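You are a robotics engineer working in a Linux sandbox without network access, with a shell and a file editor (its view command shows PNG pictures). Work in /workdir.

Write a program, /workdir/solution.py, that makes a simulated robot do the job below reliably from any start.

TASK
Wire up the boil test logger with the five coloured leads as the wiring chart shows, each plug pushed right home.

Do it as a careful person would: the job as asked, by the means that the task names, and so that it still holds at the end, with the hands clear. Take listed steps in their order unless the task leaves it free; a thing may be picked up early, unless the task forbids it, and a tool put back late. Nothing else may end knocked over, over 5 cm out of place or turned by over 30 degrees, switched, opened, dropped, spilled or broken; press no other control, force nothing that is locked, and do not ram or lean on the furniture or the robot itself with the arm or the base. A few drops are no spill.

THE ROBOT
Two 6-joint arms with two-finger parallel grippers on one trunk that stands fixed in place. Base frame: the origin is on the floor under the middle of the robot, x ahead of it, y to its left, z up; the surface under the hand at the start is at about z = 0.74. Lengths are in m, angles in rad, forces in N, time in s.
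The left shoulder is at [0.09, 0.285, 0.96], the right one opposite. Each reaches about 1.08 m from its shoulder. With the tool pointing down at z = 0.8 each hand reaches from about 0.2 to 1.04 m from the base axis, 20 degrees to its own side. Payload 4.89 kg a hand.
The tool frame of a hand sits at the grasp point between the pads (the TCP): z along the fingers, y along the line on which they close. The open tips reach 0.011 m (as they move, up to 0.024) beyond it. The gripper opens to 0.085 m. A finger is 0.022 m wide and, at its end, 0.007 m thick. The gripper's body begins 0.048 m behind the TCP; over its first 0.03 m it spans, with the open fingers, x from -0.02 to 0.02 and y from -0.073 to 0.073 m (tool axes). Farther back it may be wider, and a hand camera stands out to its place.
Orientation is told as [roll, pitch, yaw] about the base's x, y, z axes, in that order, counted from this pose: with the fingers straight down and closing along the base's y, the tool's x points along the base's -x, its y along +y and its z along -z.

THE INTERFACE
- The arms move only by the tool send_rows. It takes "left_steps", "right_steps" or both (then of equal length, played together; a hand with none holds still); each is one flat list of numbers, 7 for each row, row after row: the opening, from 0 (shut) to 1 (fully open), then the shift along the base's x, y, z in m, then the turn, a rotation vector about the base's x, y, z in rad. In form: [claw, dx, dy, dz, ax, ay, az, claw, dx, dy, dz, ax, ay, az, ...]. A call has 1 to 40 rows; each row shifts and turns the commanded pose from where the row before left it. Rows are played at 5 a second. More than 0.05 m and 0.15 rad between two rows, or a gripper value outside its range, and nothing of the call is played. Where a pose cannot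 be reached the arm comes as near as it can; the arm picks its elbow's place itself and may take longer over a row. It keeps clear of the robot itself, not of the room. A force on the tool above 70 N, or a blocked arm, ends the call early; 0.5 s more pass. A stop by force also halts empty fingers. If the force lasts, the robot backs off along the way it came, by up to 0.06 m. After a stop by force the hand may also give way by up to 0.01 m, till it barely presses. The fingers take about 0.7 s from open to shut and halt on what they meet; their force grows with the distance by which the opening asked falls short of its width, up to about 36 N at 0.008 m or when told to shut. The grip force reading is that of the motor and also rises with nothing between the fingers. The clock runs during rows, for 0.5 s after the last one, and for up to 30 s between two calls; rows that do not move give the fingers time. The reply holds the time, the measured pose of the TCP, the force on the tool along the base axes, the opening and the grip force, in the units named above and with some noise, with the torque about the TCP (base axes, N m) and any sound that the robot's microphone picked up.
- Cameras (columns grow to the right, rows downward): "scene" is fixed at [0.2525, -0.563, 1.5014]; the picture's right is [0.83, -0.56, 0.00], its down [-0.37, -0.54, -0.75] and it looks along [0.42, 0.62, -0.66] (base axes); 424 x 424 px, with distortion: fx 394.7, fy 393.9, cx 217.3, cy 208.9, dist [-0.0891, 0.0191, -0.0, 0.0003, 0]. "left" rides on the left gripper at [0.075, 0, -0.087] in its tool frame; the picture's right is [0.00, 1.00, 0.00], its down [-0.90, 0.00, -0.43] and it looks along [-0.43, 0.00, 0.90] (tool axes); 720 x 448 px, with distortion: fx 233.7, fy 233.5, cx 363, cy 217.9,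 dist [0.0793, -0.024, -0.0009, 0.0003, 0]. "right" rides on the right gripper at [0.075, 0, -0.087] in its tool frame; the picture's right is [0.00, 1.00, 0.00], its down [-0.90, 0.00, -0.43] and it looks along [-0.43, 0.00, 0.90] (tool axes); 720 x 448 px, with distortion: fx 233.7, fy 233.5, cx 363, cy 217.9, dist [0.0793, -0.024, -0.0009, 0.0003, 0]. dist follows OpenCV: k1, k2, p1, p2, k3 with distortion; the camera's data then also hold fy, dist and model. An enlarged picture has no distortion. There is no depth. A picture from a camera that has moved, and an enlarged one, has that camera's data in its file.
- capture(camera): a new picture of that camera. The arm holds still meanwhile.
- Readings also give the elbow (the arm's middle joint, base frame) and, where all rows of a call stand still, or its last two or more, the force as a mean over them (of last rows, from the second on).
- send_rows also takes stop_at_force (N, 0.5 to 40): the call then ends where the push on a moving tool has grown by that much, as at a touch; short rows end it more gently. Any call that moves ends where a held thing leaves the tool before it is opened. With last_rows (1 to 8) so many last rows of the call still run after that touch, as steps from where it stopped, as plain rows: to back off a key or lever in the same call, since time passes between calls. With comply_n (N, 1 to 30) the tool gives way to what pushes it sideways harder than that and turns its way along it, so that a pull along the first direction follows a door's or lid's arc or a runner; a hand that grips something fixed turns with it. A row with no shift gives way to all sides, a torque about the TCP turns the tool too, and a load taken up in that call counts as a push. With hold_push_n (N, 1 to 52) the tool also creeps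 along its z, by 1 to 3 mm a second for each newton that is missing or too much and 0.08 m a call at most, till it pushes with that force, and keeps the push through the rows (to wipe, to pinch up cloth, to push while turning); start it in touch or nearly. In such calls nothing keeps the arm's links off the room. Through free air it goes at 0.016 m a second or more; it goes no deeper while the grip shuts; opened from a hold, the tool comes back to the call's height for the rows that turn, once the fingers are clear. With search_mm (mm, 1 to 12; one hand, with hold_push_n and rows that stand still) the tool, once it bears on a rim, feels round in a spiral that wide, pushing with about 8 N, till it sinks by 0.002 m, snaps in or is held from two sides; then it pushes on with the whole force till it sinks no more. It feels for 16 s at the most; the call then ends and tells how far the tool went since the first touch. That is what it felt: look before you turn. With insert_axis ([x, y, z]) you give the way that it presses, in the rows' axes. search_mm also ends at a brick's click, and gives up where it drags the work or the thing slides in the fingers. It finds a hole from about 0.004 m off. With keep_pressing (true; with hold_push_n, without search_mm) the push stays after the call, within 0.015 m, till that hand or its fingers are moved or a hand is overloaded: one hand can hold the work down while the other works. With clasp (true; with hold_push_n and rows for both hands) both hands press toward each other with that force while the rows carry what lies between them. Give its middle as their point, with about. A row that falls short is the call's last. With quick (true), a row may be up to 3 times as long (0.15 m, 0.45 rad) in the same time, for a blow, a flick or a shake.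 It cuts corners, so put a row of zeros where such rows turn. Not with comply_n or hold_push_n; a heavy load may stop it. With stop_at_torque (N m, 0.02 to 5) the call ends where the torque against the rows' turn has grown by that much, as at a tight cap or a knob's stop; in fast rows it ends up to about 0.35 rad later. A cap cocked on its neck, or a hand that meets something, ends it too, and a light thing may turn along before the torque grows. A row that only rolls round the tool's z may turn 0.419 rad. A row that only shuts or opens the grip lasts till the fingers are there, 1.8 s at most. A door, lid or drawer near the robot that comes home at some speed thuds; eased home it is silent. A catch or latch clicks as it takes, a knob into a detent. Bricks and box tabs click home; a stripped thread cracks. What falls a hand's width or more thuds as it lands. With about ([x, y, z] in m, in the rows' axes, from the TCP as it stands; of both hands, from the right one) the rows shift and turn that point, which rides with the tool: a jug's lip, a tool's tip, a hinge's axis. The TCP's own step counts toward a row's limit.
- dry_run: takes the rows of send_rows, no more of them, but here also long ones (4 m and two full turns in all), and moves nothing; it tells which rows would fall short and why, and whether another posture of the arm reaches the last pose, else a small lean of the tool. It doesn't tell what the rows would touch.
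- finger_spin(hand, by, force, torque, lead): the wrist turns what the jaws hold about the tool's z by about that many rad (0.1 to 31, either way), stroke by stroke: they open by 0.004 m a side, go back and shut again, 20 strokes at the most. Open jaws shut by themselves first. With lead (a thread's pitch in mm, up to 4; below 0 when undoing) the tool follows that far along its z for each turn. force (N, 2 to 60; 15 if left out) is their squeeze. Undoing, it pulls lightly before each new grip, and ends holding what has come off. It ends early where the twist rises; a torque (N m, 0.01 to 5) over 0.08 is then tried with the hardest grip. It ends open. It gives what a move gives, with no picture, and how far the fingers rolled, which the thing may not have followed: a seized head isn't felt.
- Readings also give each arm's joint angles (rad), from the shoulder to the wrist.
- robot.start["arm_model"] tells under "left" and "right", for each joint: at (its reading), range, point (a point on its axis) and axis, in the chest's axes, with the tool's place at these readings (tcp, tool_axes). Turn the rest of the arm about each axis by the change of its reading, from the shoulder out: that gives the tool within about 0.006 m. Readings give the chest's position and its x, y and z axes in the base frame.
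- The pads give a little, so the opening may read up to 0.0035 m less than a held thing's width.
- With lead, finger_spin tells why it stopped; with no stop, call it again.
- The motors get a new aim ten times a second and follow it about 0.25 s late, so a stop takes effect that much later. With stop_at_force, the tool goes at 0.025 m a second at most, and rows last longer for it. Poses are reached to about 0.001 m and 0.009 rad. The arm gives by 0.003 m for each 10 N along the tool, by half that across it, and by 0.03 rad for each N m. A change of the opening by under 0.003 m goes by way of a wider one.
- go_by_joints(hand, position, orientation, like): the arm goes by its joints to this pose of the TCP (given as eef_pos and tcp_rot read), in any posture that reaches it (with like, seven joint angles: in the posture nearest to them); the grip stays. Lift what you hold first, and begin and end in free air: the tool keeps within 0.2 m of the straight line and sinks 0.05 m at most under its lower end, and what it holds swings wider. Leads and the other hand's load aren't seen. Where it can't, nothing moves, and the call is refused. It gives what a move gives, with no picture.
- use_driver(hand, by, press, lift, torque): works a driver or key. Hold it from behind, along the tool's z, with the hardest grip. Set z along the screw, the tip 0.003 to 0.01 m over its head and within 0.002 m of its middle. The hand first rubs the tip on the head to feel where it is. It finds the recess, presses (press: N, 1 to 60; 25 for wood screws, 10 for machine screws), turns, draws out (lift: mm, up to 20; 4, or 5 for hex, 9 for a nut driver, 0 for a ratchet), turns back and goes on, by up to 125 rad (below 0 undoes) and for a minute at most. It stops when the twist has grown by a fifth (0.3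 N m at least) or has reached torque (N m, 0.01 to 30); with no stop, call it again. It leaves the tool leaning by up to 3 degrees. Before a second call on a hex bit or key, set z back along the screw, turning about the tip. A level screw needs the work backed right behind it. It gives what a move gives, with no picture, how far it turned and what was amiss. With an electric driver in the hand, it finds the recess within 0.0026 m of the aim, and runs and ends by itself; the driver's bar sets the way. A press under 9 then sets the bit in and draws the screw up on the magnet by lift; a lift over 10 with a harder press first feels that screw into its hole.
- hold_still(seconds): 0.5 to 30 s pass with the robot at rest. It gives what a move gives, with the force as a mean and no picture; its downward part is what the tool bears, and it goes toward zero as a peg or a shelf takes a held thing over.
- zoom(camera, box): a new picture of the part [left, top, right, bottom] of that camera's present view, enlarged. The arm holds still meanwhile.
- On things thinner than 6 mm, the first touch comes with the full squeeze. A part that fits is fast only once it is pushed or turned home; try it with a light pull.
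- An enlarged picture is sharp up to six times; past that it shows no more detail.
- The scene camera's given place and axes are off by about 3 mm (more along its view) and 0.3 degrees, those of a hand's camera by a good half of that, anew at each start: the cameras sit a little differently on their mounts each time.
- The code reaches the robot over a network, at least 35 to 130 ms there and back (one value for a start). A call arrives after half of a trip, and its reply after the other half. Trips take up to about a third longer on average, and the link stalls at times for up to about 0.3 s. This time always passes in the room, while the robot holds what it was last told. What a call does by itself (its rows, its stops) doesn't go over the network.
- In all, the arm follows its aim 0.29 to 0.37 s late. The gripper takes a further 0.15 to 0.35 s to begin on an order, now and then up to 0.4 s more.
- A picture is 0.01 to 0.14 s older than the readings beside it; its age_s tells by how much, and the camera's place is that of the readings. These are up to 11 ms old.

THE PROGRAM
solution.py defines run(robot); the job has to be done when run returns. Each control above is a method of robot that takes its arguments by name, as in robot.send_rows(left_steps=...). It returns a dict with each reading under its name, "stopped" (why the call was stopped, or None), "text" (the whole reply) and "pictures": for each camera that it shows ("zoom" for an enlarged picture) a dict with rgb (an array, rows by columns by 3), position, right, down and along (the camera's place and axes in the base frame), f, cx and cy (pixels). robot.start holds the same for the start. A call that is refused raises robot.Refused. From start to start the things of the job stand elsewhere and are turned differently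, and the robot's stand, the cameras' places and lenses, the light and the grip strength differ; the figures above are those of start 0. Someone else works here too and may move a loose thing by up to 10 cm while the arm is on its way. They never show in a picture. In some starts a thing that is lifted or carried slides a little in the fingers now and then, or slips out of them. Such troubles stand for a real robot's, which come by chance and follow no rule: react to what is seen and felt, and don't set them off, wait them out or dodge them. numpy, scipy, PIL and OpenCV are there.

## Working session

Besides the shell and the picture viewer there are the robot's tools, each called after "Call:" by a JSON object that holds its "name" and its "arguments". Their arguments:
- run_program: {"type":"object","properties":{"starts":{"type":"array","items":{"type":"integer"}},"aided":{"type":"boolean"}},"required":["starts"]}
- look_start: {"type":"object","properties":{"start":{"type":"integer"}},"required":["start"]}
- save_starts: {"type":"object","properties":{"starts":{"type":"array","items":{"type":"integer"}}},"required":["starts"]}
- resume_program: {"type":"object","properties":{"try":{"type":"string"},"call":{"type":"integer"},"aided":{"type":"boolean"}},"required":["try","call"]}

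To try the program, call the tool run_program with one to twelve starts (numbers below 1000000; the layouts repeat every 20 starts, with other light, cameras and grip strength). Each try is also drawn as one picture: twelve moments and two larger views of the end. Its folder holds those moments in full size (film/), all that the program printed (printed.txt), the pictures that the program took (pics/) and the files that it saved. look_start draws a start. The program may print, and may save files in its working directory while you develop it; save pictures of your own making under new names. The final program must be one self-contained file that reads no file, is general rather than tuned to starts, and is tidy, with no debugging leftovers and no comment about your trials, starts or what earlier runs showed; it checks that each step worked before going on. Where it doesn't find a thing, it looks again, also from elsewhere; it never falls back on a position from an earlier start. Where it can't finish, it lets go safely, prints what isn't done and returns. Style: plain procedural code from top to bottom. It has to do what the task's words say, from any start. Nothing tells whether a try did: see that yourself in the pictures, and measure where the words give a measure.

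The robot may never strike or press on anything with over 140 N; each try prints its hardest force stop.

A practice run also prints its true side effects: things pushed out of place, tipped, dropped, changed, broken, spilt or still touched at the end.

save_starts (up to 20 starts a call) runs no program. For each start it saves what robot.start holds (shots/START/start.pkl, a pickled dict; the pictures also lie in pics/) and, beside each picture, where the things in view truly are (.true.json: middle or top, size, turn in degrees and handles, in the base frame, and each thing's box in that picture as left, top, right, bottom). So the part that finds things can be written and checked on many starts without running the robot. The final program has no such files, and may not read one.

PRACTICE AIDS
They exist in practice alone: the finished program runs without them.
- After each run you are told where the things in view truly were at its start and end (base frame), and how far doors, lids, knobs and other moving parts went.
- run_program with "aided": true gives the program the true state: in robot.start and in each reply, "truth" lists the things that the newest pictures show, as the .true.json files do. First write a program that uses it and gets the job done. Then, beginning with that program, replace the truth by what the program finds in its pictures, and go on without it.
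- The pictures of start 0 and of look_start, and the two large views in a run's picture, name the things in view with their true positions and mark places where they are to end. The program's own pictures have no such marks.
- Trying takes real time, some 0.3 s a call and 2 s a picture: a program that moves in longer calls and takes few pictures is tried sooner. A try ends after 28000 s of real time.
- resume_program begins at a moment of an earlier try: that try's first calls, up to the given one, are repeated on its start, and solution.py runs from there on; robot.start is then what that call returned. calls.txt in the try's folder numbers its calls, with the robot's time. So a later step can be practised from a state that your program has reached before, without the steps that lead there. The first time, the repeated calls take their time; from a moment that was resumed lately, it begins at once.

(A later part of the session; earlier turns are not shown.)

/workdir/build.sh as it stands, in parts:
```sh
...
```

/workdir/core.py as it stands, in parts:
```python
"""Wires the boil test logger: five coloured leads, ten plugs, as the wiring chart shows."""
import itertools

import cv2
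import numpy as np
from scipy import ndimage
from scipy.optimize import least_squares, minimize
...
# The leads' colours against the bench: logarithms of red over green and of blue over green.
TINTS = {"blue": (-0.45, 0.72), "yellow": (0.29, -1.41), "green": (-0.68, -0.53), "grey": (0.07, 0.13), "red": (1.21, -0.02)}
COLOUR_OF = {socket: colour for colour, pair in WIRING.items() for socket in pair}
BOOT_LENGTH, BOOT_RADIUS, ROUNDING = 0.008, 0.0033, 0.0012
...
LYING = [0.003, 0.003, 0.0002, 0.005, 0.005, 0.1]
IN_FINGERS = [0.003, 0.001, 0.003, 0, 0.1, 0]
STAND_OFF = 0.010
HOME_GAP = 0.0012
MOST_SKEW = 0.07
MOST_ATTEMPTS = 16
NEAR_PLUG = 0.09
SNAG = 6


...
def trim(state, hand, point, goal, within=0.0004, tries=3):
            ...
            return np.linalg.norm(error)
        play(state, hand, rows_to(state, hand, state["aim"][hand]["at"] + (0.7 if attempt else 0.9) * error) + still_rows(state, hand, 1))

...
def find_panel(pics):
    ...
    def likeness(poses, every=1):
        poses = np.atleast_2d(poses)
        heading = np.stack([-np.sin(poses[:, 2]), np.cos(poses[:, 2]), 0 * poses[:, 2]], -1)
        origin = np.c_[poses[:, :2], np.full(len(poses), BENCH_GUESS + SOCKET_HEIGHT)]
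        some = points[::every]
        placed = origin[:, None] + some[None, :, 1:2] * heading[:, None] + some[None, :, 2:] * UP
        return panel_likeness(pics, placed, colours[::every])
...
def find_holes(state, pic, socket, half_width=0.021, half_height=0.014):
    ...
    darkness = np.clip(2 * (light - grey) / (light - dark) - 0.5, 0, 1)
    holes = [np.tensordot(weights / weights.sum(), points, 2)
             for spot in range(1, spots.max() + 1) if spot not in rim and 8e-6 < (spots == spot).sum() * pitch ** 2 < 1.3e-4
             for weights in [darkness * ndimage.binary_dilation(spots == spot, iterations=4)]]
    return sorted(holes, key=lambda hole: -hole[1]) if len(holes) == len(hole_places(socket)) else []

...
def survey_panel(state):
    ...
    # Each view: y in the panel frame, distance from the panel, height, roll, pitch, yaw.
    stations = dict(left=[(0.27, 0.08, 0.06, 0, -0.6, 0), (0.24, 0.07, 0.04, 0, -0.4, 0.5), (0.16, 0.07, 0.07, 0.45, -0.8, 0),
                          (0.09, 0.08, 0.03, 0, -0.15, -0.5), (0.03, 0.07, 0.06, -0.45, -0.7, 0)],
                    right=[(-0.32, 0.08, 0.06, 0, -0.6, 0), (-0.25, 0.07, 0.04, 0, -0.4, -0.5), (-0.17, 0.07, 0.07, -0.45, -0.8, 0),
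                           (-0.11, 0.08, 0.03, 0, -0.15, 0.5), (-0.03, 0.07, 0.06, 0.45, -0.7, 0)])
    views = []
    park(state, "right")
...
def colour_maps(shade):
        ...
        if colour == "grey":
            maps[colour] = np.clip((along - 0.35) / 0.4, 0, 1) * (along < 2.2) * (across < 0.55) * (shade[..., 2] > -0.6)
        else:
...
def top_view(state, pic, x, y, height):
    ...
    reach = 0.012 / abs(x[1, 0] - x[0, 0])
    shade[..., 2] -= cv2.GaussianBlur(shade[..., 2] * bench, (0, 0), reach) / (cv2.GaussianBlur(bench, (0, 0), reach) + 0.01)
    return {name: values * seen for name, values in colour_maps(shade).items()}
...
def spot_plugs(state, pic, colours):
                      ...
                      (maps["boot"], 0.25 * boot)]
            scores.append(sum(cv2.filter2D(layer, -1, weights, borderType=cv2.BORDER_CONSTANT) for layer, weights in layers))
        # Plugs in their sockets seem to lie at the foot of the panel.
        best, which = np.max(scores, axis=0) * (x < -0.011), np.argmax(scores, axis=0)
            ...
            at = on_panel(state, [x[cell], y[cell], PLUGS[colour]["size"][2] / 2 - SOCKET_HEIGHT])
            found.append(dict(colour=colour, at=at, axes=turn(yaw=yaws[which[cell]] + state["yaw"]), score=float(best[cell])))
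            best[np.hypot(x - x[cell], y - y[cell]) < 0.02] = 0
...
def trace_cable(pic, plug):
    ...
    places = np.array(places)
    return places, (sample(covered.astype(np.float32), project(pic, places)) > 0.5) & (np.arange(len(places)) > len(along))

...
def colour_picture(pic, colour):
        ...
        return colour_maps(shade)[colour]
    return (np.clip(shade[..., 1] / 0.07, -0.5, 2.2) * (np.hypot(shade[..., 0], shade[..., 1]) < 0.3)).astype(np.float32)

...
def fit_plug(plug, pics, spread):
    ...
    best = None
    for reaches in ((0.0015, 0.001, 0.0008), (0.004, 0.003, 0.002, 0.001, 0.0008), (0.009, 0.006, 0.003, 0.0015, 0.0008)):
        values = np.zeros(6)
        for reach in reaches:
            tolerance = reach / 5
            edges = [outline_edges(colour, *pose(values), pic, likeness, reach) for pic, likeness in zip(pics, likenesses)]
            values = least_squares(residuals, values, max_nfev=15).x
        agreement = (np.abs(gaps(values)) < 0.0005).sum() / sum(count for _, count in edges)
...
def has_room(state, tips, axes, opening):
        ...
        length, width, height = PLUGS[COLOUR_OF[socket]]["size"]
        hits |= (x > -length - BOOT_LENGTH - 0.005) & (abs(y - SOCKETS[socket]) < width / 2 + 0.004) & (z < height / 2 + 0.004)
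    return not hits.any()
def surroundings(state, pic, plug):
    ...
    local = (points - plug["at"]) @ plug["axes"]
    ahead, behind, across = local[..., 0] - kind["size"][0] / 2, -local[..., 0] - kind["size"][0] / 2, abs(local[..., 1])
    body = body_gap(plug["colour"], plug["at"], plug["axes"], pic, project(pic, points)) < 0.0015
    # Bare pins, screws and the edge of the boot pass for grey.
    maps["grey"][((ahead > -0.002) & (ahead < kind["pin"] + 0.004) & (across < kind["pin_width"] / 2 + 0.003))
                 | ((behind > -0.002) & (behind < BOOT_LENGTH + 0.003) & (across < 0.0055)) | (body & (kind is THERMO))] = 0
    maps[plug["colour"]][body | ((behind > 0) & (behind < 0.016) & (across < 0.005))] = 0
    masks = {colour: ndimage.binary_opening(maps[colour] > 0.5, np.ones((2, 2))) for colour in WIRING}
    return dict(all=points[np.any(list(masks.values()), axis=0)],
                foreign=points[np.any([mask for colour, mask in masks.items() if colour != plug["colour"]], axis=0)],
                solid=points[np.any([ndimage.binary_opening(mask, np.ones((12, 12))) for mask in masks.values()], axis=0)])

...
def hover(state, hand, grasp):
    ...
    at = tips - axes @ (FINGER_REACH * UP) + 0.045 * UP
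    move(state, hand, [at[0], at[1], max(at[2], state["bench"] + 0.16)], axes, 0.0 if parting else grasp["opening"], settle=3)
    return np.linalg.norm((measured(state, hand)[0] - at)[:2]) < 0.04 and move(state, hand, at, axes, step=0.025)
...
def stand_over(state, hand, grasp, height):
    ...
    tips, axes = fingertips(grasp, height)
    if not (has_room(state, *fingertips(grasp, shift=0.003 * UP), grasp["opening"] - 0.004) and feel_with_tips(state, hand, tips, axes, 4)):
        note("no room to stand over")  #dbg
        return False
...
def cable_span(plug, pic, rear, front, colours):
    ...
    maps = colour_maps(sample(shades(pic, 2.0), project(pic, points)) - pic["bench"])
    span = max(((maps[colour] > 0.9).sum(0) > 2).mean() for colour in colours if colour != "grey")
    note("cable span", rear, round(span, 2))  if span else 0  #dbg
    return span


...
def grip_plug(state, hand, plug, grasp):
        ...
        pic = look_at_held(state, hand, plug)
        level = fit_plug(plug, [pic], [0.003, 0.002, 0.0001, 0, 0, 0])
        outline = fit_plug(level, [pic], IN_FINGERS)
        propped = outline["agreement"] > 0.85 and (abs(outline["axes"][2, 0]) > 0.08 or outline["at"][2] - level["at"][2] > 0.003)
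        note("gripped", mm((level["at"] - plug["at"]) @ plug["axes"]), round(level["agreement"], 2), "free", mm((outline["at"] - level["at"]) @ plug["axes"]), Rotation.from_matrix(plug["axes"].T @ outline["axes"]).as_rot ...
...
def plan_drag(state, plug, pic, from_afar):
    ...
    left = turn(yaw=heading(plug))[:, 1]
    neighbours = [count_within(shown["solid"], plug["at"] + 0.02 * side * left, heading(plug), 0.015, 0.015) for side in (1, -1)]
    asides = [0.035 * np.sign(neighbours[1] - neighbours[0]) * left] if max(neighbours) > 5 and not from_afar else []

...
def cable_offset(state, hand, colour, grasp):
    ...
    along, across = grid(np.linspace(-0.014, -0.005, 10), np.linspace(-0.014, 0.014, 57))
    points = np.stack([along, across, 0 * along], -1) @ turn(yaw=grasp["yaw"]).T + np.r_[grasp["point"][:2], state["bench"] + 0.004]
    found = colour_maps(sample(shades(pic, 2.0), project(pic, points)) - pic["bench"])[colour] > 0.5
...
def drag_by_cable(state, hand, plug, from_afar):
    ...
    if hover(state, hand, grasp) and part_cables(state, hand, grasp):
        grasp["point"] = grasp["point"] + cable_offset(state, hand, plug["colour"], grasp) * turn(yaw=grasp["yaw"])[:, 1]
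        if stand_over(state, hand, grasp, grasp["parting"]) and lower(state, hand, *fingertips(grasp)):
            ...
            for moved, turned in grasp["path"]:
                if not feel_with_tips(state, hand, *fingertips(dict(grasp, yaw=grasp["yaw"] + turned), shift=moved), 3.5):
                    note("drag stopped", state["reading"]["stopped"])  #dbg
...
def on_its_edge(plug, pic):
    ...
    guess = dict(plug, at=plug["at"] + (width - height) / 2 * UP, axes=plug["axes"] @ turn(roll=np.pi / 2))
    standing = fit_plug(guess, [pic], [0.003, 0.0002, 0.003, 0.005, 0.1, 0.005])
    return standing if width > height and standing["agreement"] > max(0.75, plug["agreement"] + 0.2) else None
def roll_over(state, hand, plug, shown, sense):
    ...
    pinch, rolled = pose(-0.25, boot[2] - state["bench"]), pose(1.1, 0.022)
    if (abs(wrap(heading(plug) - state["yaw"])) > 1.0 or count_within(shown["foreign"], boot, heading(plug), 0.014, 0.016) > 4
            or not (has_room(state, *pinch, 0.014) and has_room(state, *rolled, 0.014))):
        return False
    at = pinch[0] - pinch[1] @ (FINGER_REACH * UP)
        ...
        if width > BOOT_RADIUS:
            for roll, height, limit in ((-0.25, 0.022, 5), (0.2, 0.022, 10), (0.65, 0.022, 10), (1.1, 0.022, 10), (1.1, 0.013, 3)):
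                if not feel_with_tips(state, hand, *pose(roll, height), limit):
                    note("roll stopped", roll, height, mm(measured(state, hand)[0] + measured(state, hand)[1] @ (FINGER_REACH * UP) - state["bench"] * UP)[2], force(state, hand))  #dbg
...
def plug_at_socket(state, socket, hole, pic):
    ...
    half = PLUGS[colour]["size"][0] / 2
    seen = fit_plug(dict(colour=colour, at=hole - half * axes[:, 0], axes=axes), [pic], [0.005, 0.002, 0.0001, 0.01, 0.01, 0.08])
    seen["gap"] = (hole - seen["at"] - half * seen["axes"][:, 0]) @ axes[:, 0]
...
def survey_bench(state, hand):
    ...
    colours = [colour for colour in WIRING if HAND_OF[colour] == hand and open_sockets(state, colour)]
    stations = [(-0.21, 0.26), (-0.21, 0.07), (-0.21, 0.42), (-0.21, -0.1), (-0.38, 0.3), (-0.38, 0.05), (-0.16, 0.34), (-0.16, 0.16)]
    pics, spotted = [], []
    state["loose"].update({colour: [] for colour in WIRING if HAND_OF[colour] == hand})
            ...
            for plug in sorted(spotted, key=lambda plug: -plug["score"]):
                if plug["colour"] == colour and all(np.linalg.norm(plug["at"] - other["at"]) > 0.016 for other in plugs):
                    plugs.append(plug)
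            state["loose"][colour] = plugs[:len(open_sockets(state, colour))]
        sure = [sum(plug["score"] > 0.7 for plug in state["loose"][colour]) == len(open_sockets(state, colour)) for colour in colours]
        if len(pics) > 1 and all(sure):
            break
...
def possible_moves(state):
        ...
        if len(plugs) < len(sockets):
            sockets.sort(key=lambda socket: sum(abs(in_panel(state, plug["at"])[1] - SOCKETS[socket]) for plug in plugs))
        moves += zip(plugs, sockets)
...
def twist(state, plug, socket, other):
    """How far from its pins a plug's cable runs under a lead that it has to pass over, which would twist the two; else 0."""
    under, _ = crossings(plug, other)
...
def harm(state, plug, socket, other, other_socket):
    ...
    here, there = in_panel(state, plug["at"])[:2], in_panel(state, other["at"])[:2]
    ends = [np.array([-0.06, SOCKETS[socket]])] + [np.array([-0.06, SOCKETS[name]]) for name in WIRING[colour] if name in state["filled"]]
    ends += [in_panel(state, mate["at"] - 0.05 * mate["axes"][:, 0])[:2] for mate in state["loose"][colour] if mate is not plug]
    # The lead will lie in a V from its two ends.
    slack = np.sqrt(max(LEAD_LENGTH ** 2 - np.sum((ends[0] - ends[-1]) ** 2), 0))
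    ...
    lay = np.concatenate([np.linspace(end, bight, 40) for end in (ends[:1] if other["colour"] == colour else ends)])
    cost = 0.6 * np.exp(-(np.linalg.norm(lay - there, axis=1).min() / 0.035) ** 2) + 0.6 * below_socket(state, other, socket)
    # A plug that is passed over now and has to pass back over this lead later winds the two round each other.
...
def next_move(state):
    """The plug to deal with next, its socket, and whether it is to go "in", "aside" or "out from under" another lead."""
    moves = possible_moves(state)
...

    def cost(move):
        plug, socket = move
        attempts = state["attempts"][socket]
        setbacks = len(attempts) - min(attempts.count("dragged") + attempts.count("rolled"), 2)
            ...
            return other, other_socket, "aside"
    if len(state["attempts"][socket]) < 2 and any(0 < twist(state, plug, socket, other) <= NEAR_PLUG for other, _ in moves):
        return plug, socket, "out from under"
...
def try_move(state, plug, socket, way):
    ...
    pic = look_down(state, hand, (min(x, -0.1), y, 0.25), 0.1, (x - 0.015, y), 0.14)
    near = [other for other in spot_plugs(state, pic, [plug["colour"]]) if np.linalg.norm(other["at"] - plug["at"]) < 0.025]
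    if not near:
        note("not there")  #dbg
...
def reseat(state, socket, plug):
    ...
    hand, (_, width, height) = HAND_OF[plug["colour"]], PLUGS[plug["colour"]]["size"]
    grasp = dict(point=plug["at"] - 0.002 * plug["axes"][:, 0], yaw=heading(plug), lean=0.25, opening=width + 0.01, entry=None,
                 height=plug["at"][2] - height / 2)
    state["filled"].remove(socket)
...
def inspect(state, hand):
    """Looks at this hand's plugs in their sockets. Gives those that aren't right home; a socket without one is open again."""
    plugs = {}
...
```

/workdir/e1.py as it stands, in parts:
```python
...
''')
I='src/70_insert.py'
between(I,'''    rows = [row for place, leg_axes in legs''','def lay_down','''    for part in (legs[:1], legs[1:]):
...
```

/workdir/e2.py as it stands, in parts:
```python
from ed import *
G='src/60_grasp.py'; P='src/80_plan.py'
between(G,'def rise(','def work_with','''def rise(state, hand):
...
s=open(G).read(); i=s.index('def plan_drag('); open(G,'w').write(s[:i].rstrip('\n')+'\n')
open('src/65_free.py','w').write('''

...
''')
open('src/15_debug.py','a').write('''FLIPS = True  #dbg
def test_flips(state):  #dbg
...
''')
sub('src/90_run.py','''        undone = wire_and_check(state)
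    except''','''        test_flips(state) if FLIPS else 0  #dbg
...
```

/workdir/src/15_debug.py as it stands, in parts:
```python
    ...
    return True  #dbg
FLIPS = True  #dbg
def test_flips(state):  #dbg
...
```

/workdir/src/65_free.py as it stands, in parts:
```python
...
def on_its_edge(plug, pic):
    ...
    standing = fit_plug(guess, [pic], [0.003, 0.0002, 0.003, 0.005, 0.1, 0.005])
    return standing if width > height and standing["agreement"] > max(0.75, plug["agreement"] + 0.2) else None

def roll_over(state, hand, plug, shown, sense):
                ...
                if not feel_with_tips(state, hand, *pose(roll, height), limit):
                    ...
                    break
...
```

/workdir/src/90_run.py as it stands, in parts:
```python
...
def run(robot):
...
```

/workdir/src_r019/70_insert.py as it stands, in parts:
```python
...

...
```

View /workdir/v/a.png

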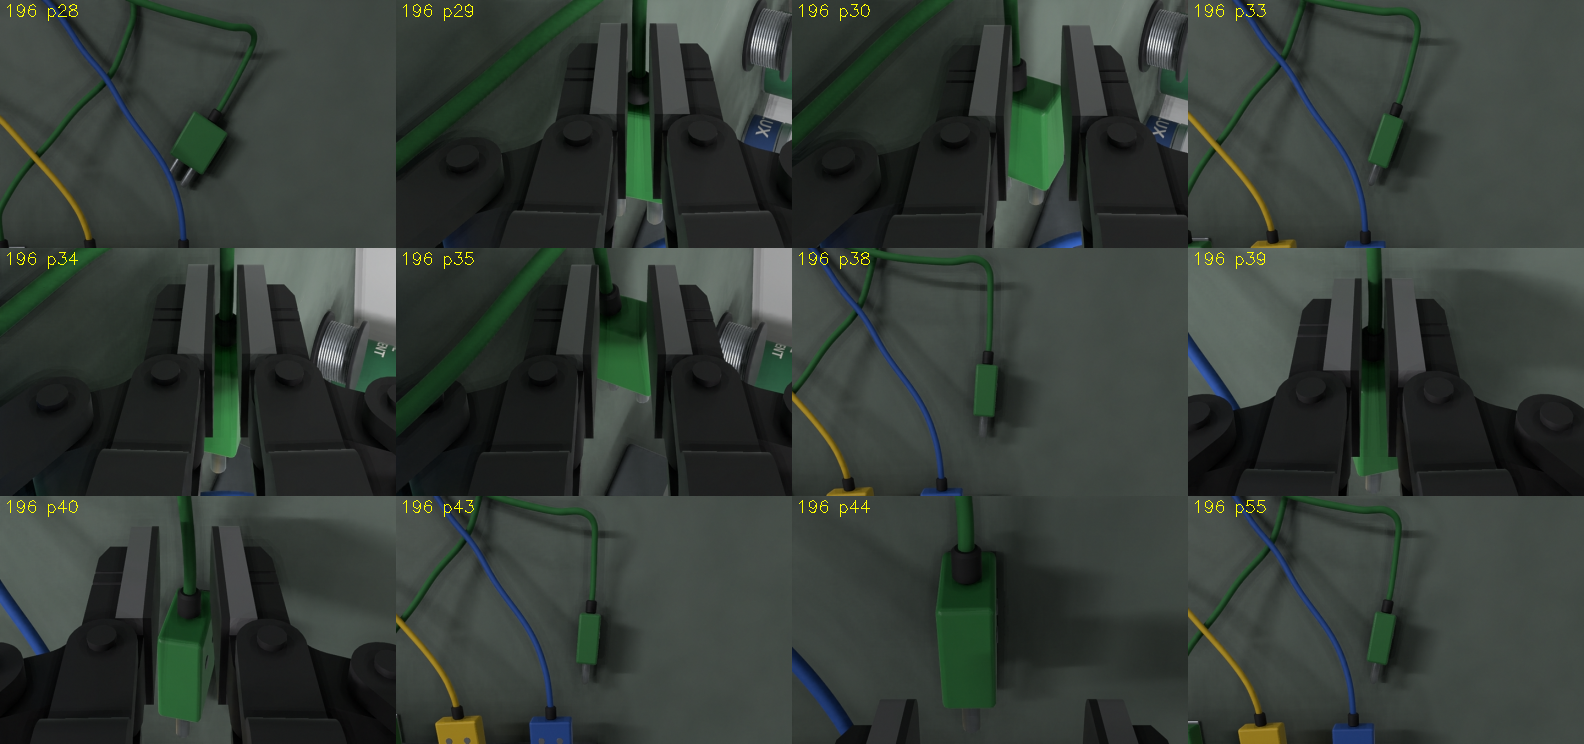

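```bash
cd /workdir && python3 - <<'E'
from ed import *
import re
s=open('src/15_debug.py').read(); s=s[:s.index('FLIPS = True')]; open('src/15_debug.py','w').write(s)
sub('src/90_run.py','''        if FLIPS:  #dbg
            return test_flips(state)  #dbg
''','')
s=open('src/65_free.py').read(); s=re.sub(r'.*if FLIPS else 0  #dbg\n','',s); open('src/65_free.py','w').write(s)
sub('src/65_free.py','''note("roll stopped", roll, height,''','''note("roll stopped", state["reading"]["stopped"], roll, height,''')
sub('src/65_free.py','''max(0.75, plug["agreement"] + 0.2)''','''max(0.6, plug["agreement"] + 0.2)''')
sub('src/70_insert.py','''            left = trim(state, hand, pin_tip(held), goal)
            note("trimmed", mm(left), Rotation''','''            trim(state, hand, pin_tip(held), goal)
            note("trimmed", mm(pin_tip(in_world(state, hand, held)) - goal), Rotation''')
sub('src/70_insert.py','''    entered = feel(state, hand, state["aim"][hand]["at"] + (0.006 - depth()) * inward, 12, step=0.0015)
    note("enter", entered, mm''','''    feel(state, hand, state["aim"][hand]["at"] + (0.006 - depth()) * inward, 12, step=0.0015)
    note("enter", mm''')
sub('src/80_plan.py','''    here, there = in_panel(state, plug["at"])[:2], in_panel(state, other["at"])[:2]
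    ends = [np''','''    there = in_panel(state, other["at"])[:2]
    ends = [np''')
E
cat > final.sh <<'E'
#!/bin/bash
cd /workdir; cat src/[0-8]*.py src/90_run.py | grep -v '#dbg$' | python3 -c "
import sys,re
s=sys.stdin.read()
s=re.sub(r'\n{4,}','\n\n\n',s)
s=re.sub(r'(?<!\n)\n\n(# -{20,} .*\n\ndef )',r'\n\n\n\1',s)
s=re.sub(r'\n\n\n(# -{20,} .*\n\n(?!def ))',r'\n\n\1',s)
sys.stdout.write(s.rstrip()+'\n')" > ${1:-solution.py}; python3 -m py_compile ${1:-solution.py}; python3 lint.py ${1:-solution.py}
E
chmod +x final.sh
cat > lint.py <<'E'
import ast,sys,builtins
src=open(sys.argv[1]).read(); t=ast.parse(src)
loads={n.id for n in ast.walk(t) if isinstance(n,ast.Name) and isinstance(n.ctx,ast.Load)}
top=set()
for n in t.body:
    if isinstance(n,ast.FunctionDef): top.add(n.name)
    elif isinstance(n,ast.Assign): top|={m.id for x in n.targets for m in ast.walk(x) if isinstance(m,ast.Name)}
    elif isinstance(n,(ast.Import,ast.ImportFrom)): top|={(a.asname or a.name) for a in n.names}
print("unused top:",top-loads-{'run'})
for f in t.body:
    if isinstance(f,ast.FunctionDef):
        st={n.id for n in ast.walk(f) if isinstance(n,ast.Name) and isinstance(n.ctx,ast.Store)}|{a.arg for n in ast.walk(f) if isinstance(n,(ast.FunctionDef,ast.Lambda)) for a in n.args.args+([n.args.kwarg] if n.args.kwarg else [])}|{n.name for n in ast.walk(f) if isinstance(n,(ast.FunctionDef,ast.ExceptHandler)) and n is not f}
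        ld={n.id for n in ast.walk(f) if isinstance(n,ast.Name) and isinstance(n.ctx,ast.Load)}
        if st-ld-{'_'}: print(f.name,"unused",st-ld-{'_'})
        if ld-st-top-set(dir(builtins)): print(f.name,"UNDEFINED",ld-st-top-set(dir(builtins)))
        if st&top: print(f.name,"shadows",st&top)
L=src.split('\n'); print(len(L),"lines; over 120:",[(i+1,len(l)) for i,l in enumerate(L) if len(l)>120])
E
./final.sh /tmp/final.py; ./build.sh
```

```text
unused top: set()
find_panel shadows {'heading'}
cable_span shadows {'span'}
next_move shadows {'move'}
1327 lines; over 120: [(30, 125), (212, 138), (332, 124), (388, 126), (390, 132), (434, 121), (450, 125), (485, 125), (491, 126), (518, 123), (535, 121), (581, 122), (585, 123), (655, 127), (667, 121), (671, 124), (676, 123), (727, 126), (766, 140), (834, 130), (859, 129), (890, 132), (902, 121), (906, 122), (934, 126), (942, 131), (1021, 129), (1103, 134), (1112, 121), (1115, 134), (1130, 121), (1136, 122), (1148, 125), (1167, 138), (1168, 128), (1173, 125), (1185, 121), (1203, 124), (1213, 124), (1242, 127), (1256, 126)]
```

```bash
cd /workdir && python3 - <<'E'
from ed import *
import glob
def s(old,new):
    hits=[f for f in sorted(glob.glob('src/[0-8]*.py'))+['src/90_run.py'] if old in open(f).read()]
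    assert len(hits)==1,(old[:60],hits); sub(hits[0],old,new)
s('''TINTS = {"blue": (-0.45, 0.72), "yellow": (0.29, -1.41), "green": (-0.68, -0.53), "grey": (0.07, 0.13), "red": (1.21, -0.02)}''',
'''TINTS = {"blue": (-0.45, 0.72), "yellow": (0.29, -1.41), "green": (-0.68, -0.53), "grey": (0.07, 0.13),
         "red": (1.21, -0.02)}''')
s('''        play(state, hand, rows_to(state, hand, state["aim"][hand]["at"] + (0.7 if attempt else 0.9) * error) + still_rows(state, hand, 1))''',
'''        nudged = state["aim"][hand]["at"] + (0.7 if attempt else 0.9) * error
        play(state, hand, rows_to(state, hand, nudged) + still_rows(state, hand, 1))''')
s('''        heading = np.stack([-np.sin(poses[:, 2])''','''        leftward = np.stack([-np.sin(poses[:, 2])''')
s('''some[None, :, 1:2] * heading[:, None]''','''some[None, :, 1:2] * leftward[:, None]''')
s('''    holes = [np.tensordot(weights / weights.sum(), points, 2)
             for spot in range(1, spots.max() + 1) if spot not in rim and 8e-6 < (spots == spot).sum() * pitch ** 2 < 1.3e-4
             for weights in [darkness * ndimage.binary_dilation(spots == spot, iterations=4)]]
''','''    holes = []
    for spot in range(1, spots.max() + 1):
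        if spot not in rim and 8e-6 < (spots == spot).sum() * pitch ** 2 < 1.3e-4:
            weights = darkness * ndimage.binary_dilation(spots == spot, iterations=4)
            holes.append(np.tensordot(weights / weights.sum(), points, 2))
''')
s('''    stations = dict(left=[(0.27, 0.08, 0.06, 0, -0.6, 0), (0.24, 0.07, 0.04, 0, -0.4, 0.5), (0.16, 0.07, 0.07, 0.45, -0.8, 0),
                          (0.09, 0.08, 0.03, 0, -0.15, -0.5), (0.03, 0.07, 0.06, -0.45, -0.7, 0)],
                    right=[(-0.32, 0.08, 0.06, 0, -0.6, 0), (-0.25, 0.07, 0.04, 0, -0.4, -0.5), (-0.17, 0.07, 0.07, -0.45, -0.8, 0),
                           (-0.11, 0.08, 0.03, 0, -0.15, 0.5), (-0.03, 0.07, 0.06, 0.45, -0.7, 0)])''',
'''    stations = dict(
        left=[(0.27, 0.08, 0.06, 0, -0.6, 0), (0.24, 0.07, 0.04, 0, -0.4, 0.5), (0.16, 0.07, 0.07, 0.45, -0.8, 0),
              (0.09, 0.08, 0.03, 0, -0.15, -0.5), (0.03, 0.07, 0.06, -0.45, -0.7, 0)],
        right=[(-0.32, 0.08, 0.06, 0, -0.6, 0), (-0.25, 0.07, 0.04, 0, -0.4, -0.5), (-0.17, 0.07, 0.07, -0.45, -0.8, 0),
               (-0.11, 0.08, 0.03, 0, -0.15, 0.5), (-0.03, 0.07, 0.06, 0.45, -0.7, 0)])''')
s('''            maps[colour] = np.clip((along - 0.35) / 0.4, 0, 1) * (along < 2.2) * (across < 0.55) * (shade[..., 2] > -0.6)''',
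'''            pale = (along < 2.2) & (across < 0.55) & (shade[..., 2] > -0.6)
            maps[colour] = np.clip((along - 0.35) / 0.4, 0, 1) * pale''')
s('''    shade[..., 2] -= cv2.GaussianBlur(shade[..., 2] * bench, (0, 0), reach) / (cv2.GaussianBlur(bench, (0, 0), reach) + 0.01)''',
'''    weight = cv2.GaussianBlur(bench, (0, 0), reach) + 0.01
    shade[..., 2] -= cv2.GaussianBlur(shade[..., 2] * bench, (0, 0), reach) / weight''')
s('''            scores.append(sum(cv2.filter2D(layer, -1, weights, borderType=cv2.BORDER_CONSTANT) for layer, weights in layers))''',
'''            scores.append(sum(cv2.filter2D(layer, -1, weights, borderType=cv2.BORDER_CONSTANT)
                              for layer, weights in layers))''')
s('''            found.append(dict(colour=colour, at=at, axes=turn(yaw=yaws[which[cell]] + state["yaw"]), score=float(best[cell])))''',
'''            axes = turn(yaw=yaws[which[cell]] + state["yaw"])
            found.append(dict(colour=colour, at=at, axes=axes, score=float(best[cell])))''')
s('''    return places, (sample(covered.astype(np.float32), project(pic, places)) > 0.5) & (np.arange(len(places)) > len(along))''',
'''    beyond_boot = np.arange(len(places)) > len(along)
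    return places, (sample(covered.astype(np.float32), project(pic, places)) > 0.5) & beyond_boot''')
s('''    return (np.clip(shade[..., 1] / 0.07, -0.5, 2.2) * (np.hypot(shade[..., 0], shade[..., 1]) < 0.3)).astype(np.float32)''',
'''    pale = np.hypot(shade[..., 0], shade[..., 1]) < 0.3
    return (np.clip(shade[..., 1] / 0.07, -0.5, 2.2) * pale).astype(np.float32)''')
s('''    for reaches in ((0.0015, 0.001, 0.0008), (0.004, 0.003, 0.002, 0.001, 0.0008), (0.009, 0.006, 0.003, 0.0015, 0.0008)):''',
'''    for reaches in ((0.0015, 0.001, 0.0008), (0.004, 0.003, 0.002, 0.001, 0.0008),
                    (0.009, 0.006, 0.003, 0.0015, 0.0008)):''')
s('''            edges = [outline_edges(colour, *pose(values), pic, likeness, reach) for pic, likeness in zip(pics, likenesses)]''',
'''            edges = [outline_edges(colour, *pose(values), pic, likeness, reach)
                     for pic, likeness in zip(pics, likenesses)]''')
s('''        hits |= (x > -length - BOOT_LENGTH - 0.005) & (abs(y - SOCKETS[socket]) < width / 2 + 0.004) & (z < height / 2 + 0.004)''',
'''        in_line = abs(y - SOCKETS[socket]) < width / 2 + 0.004
        hits |= in_line & (x > -length - BOOT_LENGTH - 0.005) & (z < height / 2 + 0.004)''')
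s('''    ahead, behind, across = local[..., 0] - kind["size"][0] / 2, -local[..., 0] - kind["size"][0] / 2, abs(local[..., 1])
''','''    half = kind["size"][0] / 2
    ahead, behind, across = local[..., 0] - half, -local[..., 0] - half, abs(local[..., 1])
''')
s('''    maps["grey"][((ahead > -0.002) & (ahead < kind["pin"] + 0.004) & (across < kind["pin_width"] / 2 + 0.003))
                 | ((behind > -0.002) & (behind < BOOT_LENGTH + 0.003) & (across < 0.0055)) | (body & (kind is THERMO))] = 0
''','''    pins = (ahead > -0.002) & (ahead < kind["pin"] + 0.004) & (across < kind["pin_width"] / 2 + 0.003)
    boot = (behind > -0.002) & (behind < BOOT_LENGTH + 0.003) & (across < 0.0055)
    maps["grey"][pins | boot | (body & (kind is THERMO))] = 0
''')
s('''    return dict(all=points[np.any(list(masks.values()), axis=0)],
                foreign=points[np.any([mask for colour, mask in masks.items() if colour != plug["colour"]], axis=0)],
                solid=points[np.any([ndimage.binary_opening(mask, np.ones((12, 12))) for mask in masks.values()], axis=0)])''',
'''    layers = dict(all=list(masks.values()),
                  foreign=[mask for colour, mask in masks.items() if colour != plug["colour"]],
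                  solid=[ndimage.binary_opening(mask, np.ones((12, 12))) for mask in masks.values()])
    return {name: points[np.any(layer, axis=0)] for name, layer in layers.items()}''')
s('''    move(state, hand, [at[0], at[1], max(at[2], state["bench"] + 0.16)], axes, 0.0 if parting else grasp["opening"], settle=3)''',
'''    high = [at[0], at[1], max(at[2], state["bench"] + 0.16)]
    move(state, hand, high, axes, 0.0 if parting else grasp["opening"], settle=3)''')
s('''    if not (has_room(state, *fingertips(grasp, shift=0.003 * UP), grasp["opening"] - 0.004) and feel_with_tips(state, hand, tips, axes, 4)):''',
'''    if not (has_room(state, *fingertips(grasp, shift=0.003 * UP), grasp["opening"] - 0.004)
            and feel_with_tips(state, hand, tips, axes, 4)):''')
s('''    span = max(((maps[colour] > 0.9).sum(0) > 2).mean() for colour in colours if colour != "grey")
    note("cable span", rear, round(span, 2))  if span else 0  #dbg
    return span
''','''    return max(((maps[colour] > 0.9).sum(0) > 2).mean() for colour in colours if colour != "grey")
''')
s('''        propped = outline["agreement"] > 0.85 and (abs(outline["axes"][2, 0]) > 0.08 or outline["at"][2] - level["at"][2] > 0.003)''',
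'''        tilted, raised = abs(outline["axes"][2, 0]) > 0.08, outline["at"][2] - level["at"][2] > 0.003
        propped = outline["agreement"] > 0.85 and (tilted or raised)''')
s('''    neighbours = [count_within(shown["solid"], plug["at"] + 0.02 * side * left, heading(plug), 0.015, 0.015) for side in (1, -1)]''',
'''    neighbours = [count_within(shown["solid"], plug["at"] + 0.02 * side * left, heading(plug), 0.015, 0.015)
                  for side in (1, -1)]''')
s('''    points = np.stack([along, across, 0 * along], -1) @ turn(yaw=grasp["yaw"]).T + np.r_[grasp["point"][:2], state["bench"] + 0.004]''',
'''    middle = np.r_[grasp["point"][:2], state["bench"] + 0.004]
    points = middle + np.stack([along, across, 0 * along], -1) @ turn(yaw=grasp["yaw"]).T''')
s('''        grasp["point"] = grasp["point"] + cable_offset(state, hand, plug["colour"], grasp) * turn(yaw=grasp["yaw"])[:, 1]''',
'''        offset = cable_offset(state, hand, plug["colour"], grasp)
        grasp["point"] = grasp["point"] + offset * turn(yaw=grasp["yaw"])[:, 1]''')
s('''                if not feel_with_tips(state, hand, *fingertips(dict(grasp, yaw=grasp["yaw"] + turned), shift=moved), 3.5):''',
'''                tips, axes = fingertips(dict(grasp, yaw=grasp["yaw"] + turned), shift=moved)
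                if not feel_with_tips(state, hand, tips, axes, 3.5):''')
s('''    if (abs(wrap(heading(plug) - state["yaw"])) > 1.0 or count_within(shown["foreign"], boot, heading(plug), 0.014, 0.016) > 4
            or not (has_room(state, *pinch, 0.014) and has_room(state, *rolled, 0.014))):''',
'''    if (abs(wrap(heading(plug) - state["yaw"])) > 1.0
            or count_within(shown["foreign"], boot, heading(plug), 0.014, 0.016) > 4
            or not (has_room(state, *pinch, 0.014) and has_room(state, *rolled, 0.014))):''')
s('''            for roll, height, limit in ((-0.25, 0.022, 5), (0.2, 0.022, 10), (0.65, 0.022, 10), (1.1, 0.022, 10), (1.1, 0.013, 3)):''',
'''            for roll, height, limit in ((-0.25, 0.022, 5), (0.2, 0.022, 10), (0.65, 0.022, 10), (1.1, 0.022, 10),
                                        (1.1, 0.013, 3)):''')
s('''    seen = fit_plug(dict(colour=colour, at=hole - half * axes[:, 0], axes=axes), [pic], [0.005, 0.002, 0.0001, 0.01, 0.01, 0.08])''',
'''    seen = fit_plug(dict(colour=colour, at=hole - half * axes[:, 0], axes=axes), [pic], IN_SOCKET)''')
s('''IN_FINGERS = [0.003, 0.001, 0.003, 0, 0.1, 0]
''','''ON_EDGE = [0.003, 0.0002, 0.003, 0.005, 0.1, 0.005]
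IN_FINGERS = [0.003, 0.001, 0.003, 0, 0.1, 0]
LEVEL_IN_FINGERS = [0.003, 0.002, 0.0001, 0, 0, 0]
IN_SOCKET = [0.005, 0.002, 0.0001, 0.01, 0.01, 0.08]
''')
s('''fit_plug(guess, [pic], [0.003, 0.0002, 0.003, 0.005, 0.1, 0.005])''','''fit_plug(guess, [pic], ON_EDGE)''')
s('''fit_plug(plug, [pic], [0.003, 0.002, 0.0001, 0, 0, 0])''','''fit_plug(plug, [pic], LEVEL_IN_FINGERS)''')
s('''    stations = [(-0.21, 0.26), (-0.21, 0.07), (-0.21, 0.42), (-0.21, -0.1), (-0.38, 0.3), (-0.38, 0.05), (-0.16, 0.34), (-0.16, 0.16)]''',
'''    stations = [(-0.21, 0.26), (-0.21, 0.07), (-0.21, 0.42), (-0.21, -0.1),
                (-0.38, 0.3), (-0.38, 0.05), (-0.16, 0.34), (-0.16, 0.16)]''')
s('''                if plug["colour"] == colour and all(np.linalg.norm(plug["at"] - other["at"]) > 0.016 for other in plugs):''',
'''                distinct = all(np.linalg.norm(plug["at"] - other["at"]) > 0.016 for other in plugs)
                if plug["colour"] == colour and distinct:''')
s('''        sure = [sum(plug["score"] > 0.7 for plug in state["loose"][colour]) == len(open_sockets(state, colour)) for colour in colours]''',
'''        sure = [sum(plug["score"] > 0.7 for plug in state["loose"][colour]) == len(open_sockets(state, colour))
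                for colour in colours]''')
s('''            sockets.sort(key=lambda socket: sum(abs(in_panel(state, plug["at"])[1] - SOCKETS[socket]) for plug in plugs))''',
'''            places = [in_panel(state, plug["at"])[1] for plug in plugs]
            sockets.sort(key=lambda socket: sum(abs(place - SOCKETS[socket]) for place in places))''')
s('''    """How far from its pins a plug's cable runs under a lead that it has to pass over, which would twist the two; else 0."""''',
'''    """How far from its pins a plug's cable runs under a lead that it has to pass over, twisting the two; else 0."""''')
s('''    ends = [np.array([-0.06, SOCKETS[socket]])] + [np.array([-0.06, SOCKETS[name]]) for name in WIRING[colour] if name in state["filled"]]
    ends += [in_panel(state, mate["at"] - 0.05 * mate["axes"][:, 0])[:2] for mate in state["loose"][colour] if mate is not plug]
''','''    ends = [np.array([-0.06, SOCKETS[name]]) for name in [socket, *state["filled"].intersection(WIRING[colour])]]
    ends += [in_panel(state, mate["at"] - 0.05 * mate["axes"][:, 0])[:2]
             for mate in state["loose"][colour] if mate is not plug]
''')
s('''    cost = 0.6 * np.exp(-(np.linalg.norm(lay - there, axis=1).min() / 0.035) ** 2) + 0.6 * below_socket(state, other, socket)''',
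'''    covering = np.exp(-(np.linalg.norm(lay - there, axis=1).min() / 0.035) ** 2)
    cost = 0.6 * covering + 0.6 * below_socket(state, other, socket)''')
s('''    """The plug to deal with next, its socket, and whether it is to go "in", "aside" or "out from under" another lead."""''',
'''    """The plug to deal with next, its socket, and whether it is to go "in", "aside" or "out from under" a lead."""''')
s('''    def cost(move):
        plug, socket = move
''','''    def cost(pair):
        plug, socket = pair
''')
s('''    if len(state["attempts"][socket]) < 2 and any(0 < twist(state, plug, socket, other) <= NEAR_PLUG for other, _ in moves):''',
'''    trapped = any(0 < twist(state, plug, socket, other) <= NEAR_PLUG for other, _ in moves)
    if trapped and len(state["attempts"][socket]) < 2:''')
s('''    near = [other for other in spot_plugs(state, pic, [plug["colour"]]) if np.linalg.norm(other["at"] - plug["at"]) < 0.025]''',
'''    near = [other for other in spot_plugs(state, pic, [plug["colour"]])
            if np.linalg.norm(other["at"] - plug["at"]) < 0.025]''')
s('''    grasp = dict(point=plug["at"] - 0.002 * plug["axes"][:, 0], yaw=heading(plug), lean=0.25, opening=width + 0.01, entry=None,
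                 height=''','''    grasp = dict(point=plug["at"] - 0.002 * plug["axes"][:, 0], yaw=heading(plug), lean=0.25, opening=width + 0.01,
                 entry=None, height=''')
s('''    """Looks at this hand's plugs in their sockets. Gives those that aren't right home; a socket without one is open again."""''',
'''    """Looks at this hand's plugs in their sockets and gives those that aren't right home. An empty socket is
    counted as open again."""''')
s('''STAND_OFF = 0.010
HOME_GAP = 0.0012
MOST_SKEW = 0.07
MOST_ATTEMPTS = 16
NEAR_PLUG = 0.09
SNAG = 6
''','''STAND_OFF = 0.010   # of the pins from the panel while they are lined up
HOME_GAP = 0.0012   # the widest gap to the panel that still passes for flush
MOST_SKEW = 0.07    # rad, of a plug in its socket
MOST_ATTEMPTS = 16  # for each socket
NEAR_PLUG = 0.09    # a plug can be drawn out from under a lead that crosses this near to its pins
SNAG = 6            # N, the pull at which a carried lead is taken to be caught
''')
s('''"""Wires the boil test logger: five coloured leads, ten plugs, as the wiring chart shows."""''',
'''"""Wires the boil test logger: five coloured leads, ten plugs, as the wiring chart shows.

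The hand cameras first measure the row of sockets. Then one plug after another is found on the bench, freed from
other leads if need be, gripped by its sides, lined up with its socket and pushed home. At the end every socket is
looked at once more, and whatever is not right home is done again.
"""''')
E
./final.sh /tmp/final.py; ./build.sh; sed -n 1,70p /tmp/final.py
```

```text
unused top: set()
1369 lines; over 120: [(1173, 122)]
"""Wires the boil test logger: five coloured leads, ten plugs, as the wiring chart shows.

The hand cameras first measure the row of sockets. Then one plug after another is found on the bench, freed from
other leads if need be, gripped by its sides, lined up with its socket and pushed home. At the end every socket is
looked at once more, and whatever is not right home is done again.
"""
import itertools

import cv2
import numpy as np
from scipy import ndimage
from scipy.optimize import least_squares, minimize
from scipy.spatial.transform import Rotation

# ---------------------------------------------------------------- the things (lengths in m)

WIRING = {"blue": ("WATER", "T1"), "yellow": ("FLAME", "T3"), "green": ("AIR", "T2"),
          "grey": ("DATA", "SCALE"), "red": ("OUT", "DC")}

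# The panel frame: origin at the logger's middle socket, x into the boxes, y to the left, z up.
SOCKETS = {"WATER": 0.325, "FLAME": 0.270, "AIR": 0.215, "T1": 0.110, "T2": 0.055, "T3": 0.0,
           "SCALE": -0.055, "DC": -0.110, "DATA": -0.225, "OUT": -0.345}
SOCKET_HEIGHT = 0.040
PLATE = (0.044, 0.034)
# Each box: y from, y to, top, colour of its face.
BOXES = [(0.185, 0.355, 0.045, (100, 105, 115)), (-0.140, 0.140, 0.080, (30, 32, 38)),
         (-0.280, -0.170, 0.050, (175, 175, 178)), (-0.380, -0.310, 0.045, (175, 75, 15))]

# The plug frame: origin in the middle of the body, x toward the pins, z up.
THERMO = dict(size=(0.030, 0.025, 0.013), pin=0.014, pin_width=0.016, holes=(0.0055, -0.0055))
PLUGS = {"blue": THERMO, "yellow": THERMO, "green": THERMO,
         "grey": dict(size=(0.028, 0.017, 0.010), pin=0.009, pin_width=0.012, holes=(0.0,)),
         "red": dict(size=(0.028, 0.013, 0.013), pin=0.010, pin_width=0.0055, holes=(0.0,))}
# The leads' colours against the bench: logarithms of red over green and of blue over green.
TINTS = {"blue": (-0.45, 0.72), "yellow": (0.29, -1.41), "green": (-0.68, -0.53), "grey": (0.07, 0.13),
         "red": (1.21, -0.02)}
COLOUR_OF = {socket: colour for colour, pair in WIRING.items() for socket in pair}
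BOOT_LENGTH, BOOT_RADIUS, ROUNDING = 0.008, 0.0033, 0.0012
LEAD_LENGTH = 0.33

# ---------------------------------------------------------------- the robot

HANDS = ("left", "right")
SIDE = {"left": 1, "right": -1}
BENCH_GUESS = 0.74
FULL_OPEN = 0.085
FINGER_REACH = 0.024
CAMERA_PLACE = np.array([0.075, 0.0, -0.087])
TOOL_DOWN = np.diag([-1.0, 1.0, -1.0])
UP = np.array([0.0, 0.0, 1.0])

# ---------------------------------------------------------------- the method

HAND_OF = {"blue": "left", "yellow": "left", "green": "left", "grey": "right", "red": "right"}
# How far a plug may be from a guess at its pose: shifts along and turns about its own axes.
LYING = [0.003, 0.003, 0.0002, 0.005, 0.005, 0.1]
ON_EDGE = [0.003, 0.0002, 0.003, 0.005, 0.1, 0.005]
IN_FINGERS = [0.003, 0.001, 0.003, 0, 0.1, 0]
LEVEL_IN_FINGERS = [0.003, 0.002, 0.0001, 0, 0, 0]
IN_SOCKET = [0.005, 0.002, 0.0001, 0.01, 0.01, 0.08]
STAND_OFF = 0.010   # of the pins from the panel while they are lined up
HOME_GAP = 0.0012   # the widest gap to the panel that still passes for flush
MOST_SKEW = 0.07    # rad, of a plug in its socket
MOST_ATTEMPTS = 16  # for each socket
NEAR_PLUG = 0.09    # a plug can be drawn out from under a lead that crosses this near to its pins
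SNAG = 6            # N, the pull at which a carried lead is taken to be caught


# ---------------------------------------------------------------- geometry and cameras
```

```bash
cd /workdir && sed -n 1173p /tmp/final.py && cp -r src src_r026 && grep -n "DROPS =" solution.py
```

```text
    """Where another lead lies over a plug's cable: the distances from the pins along the plug's and along the other's."""
81:DROPS = 0.0  #dbg
```

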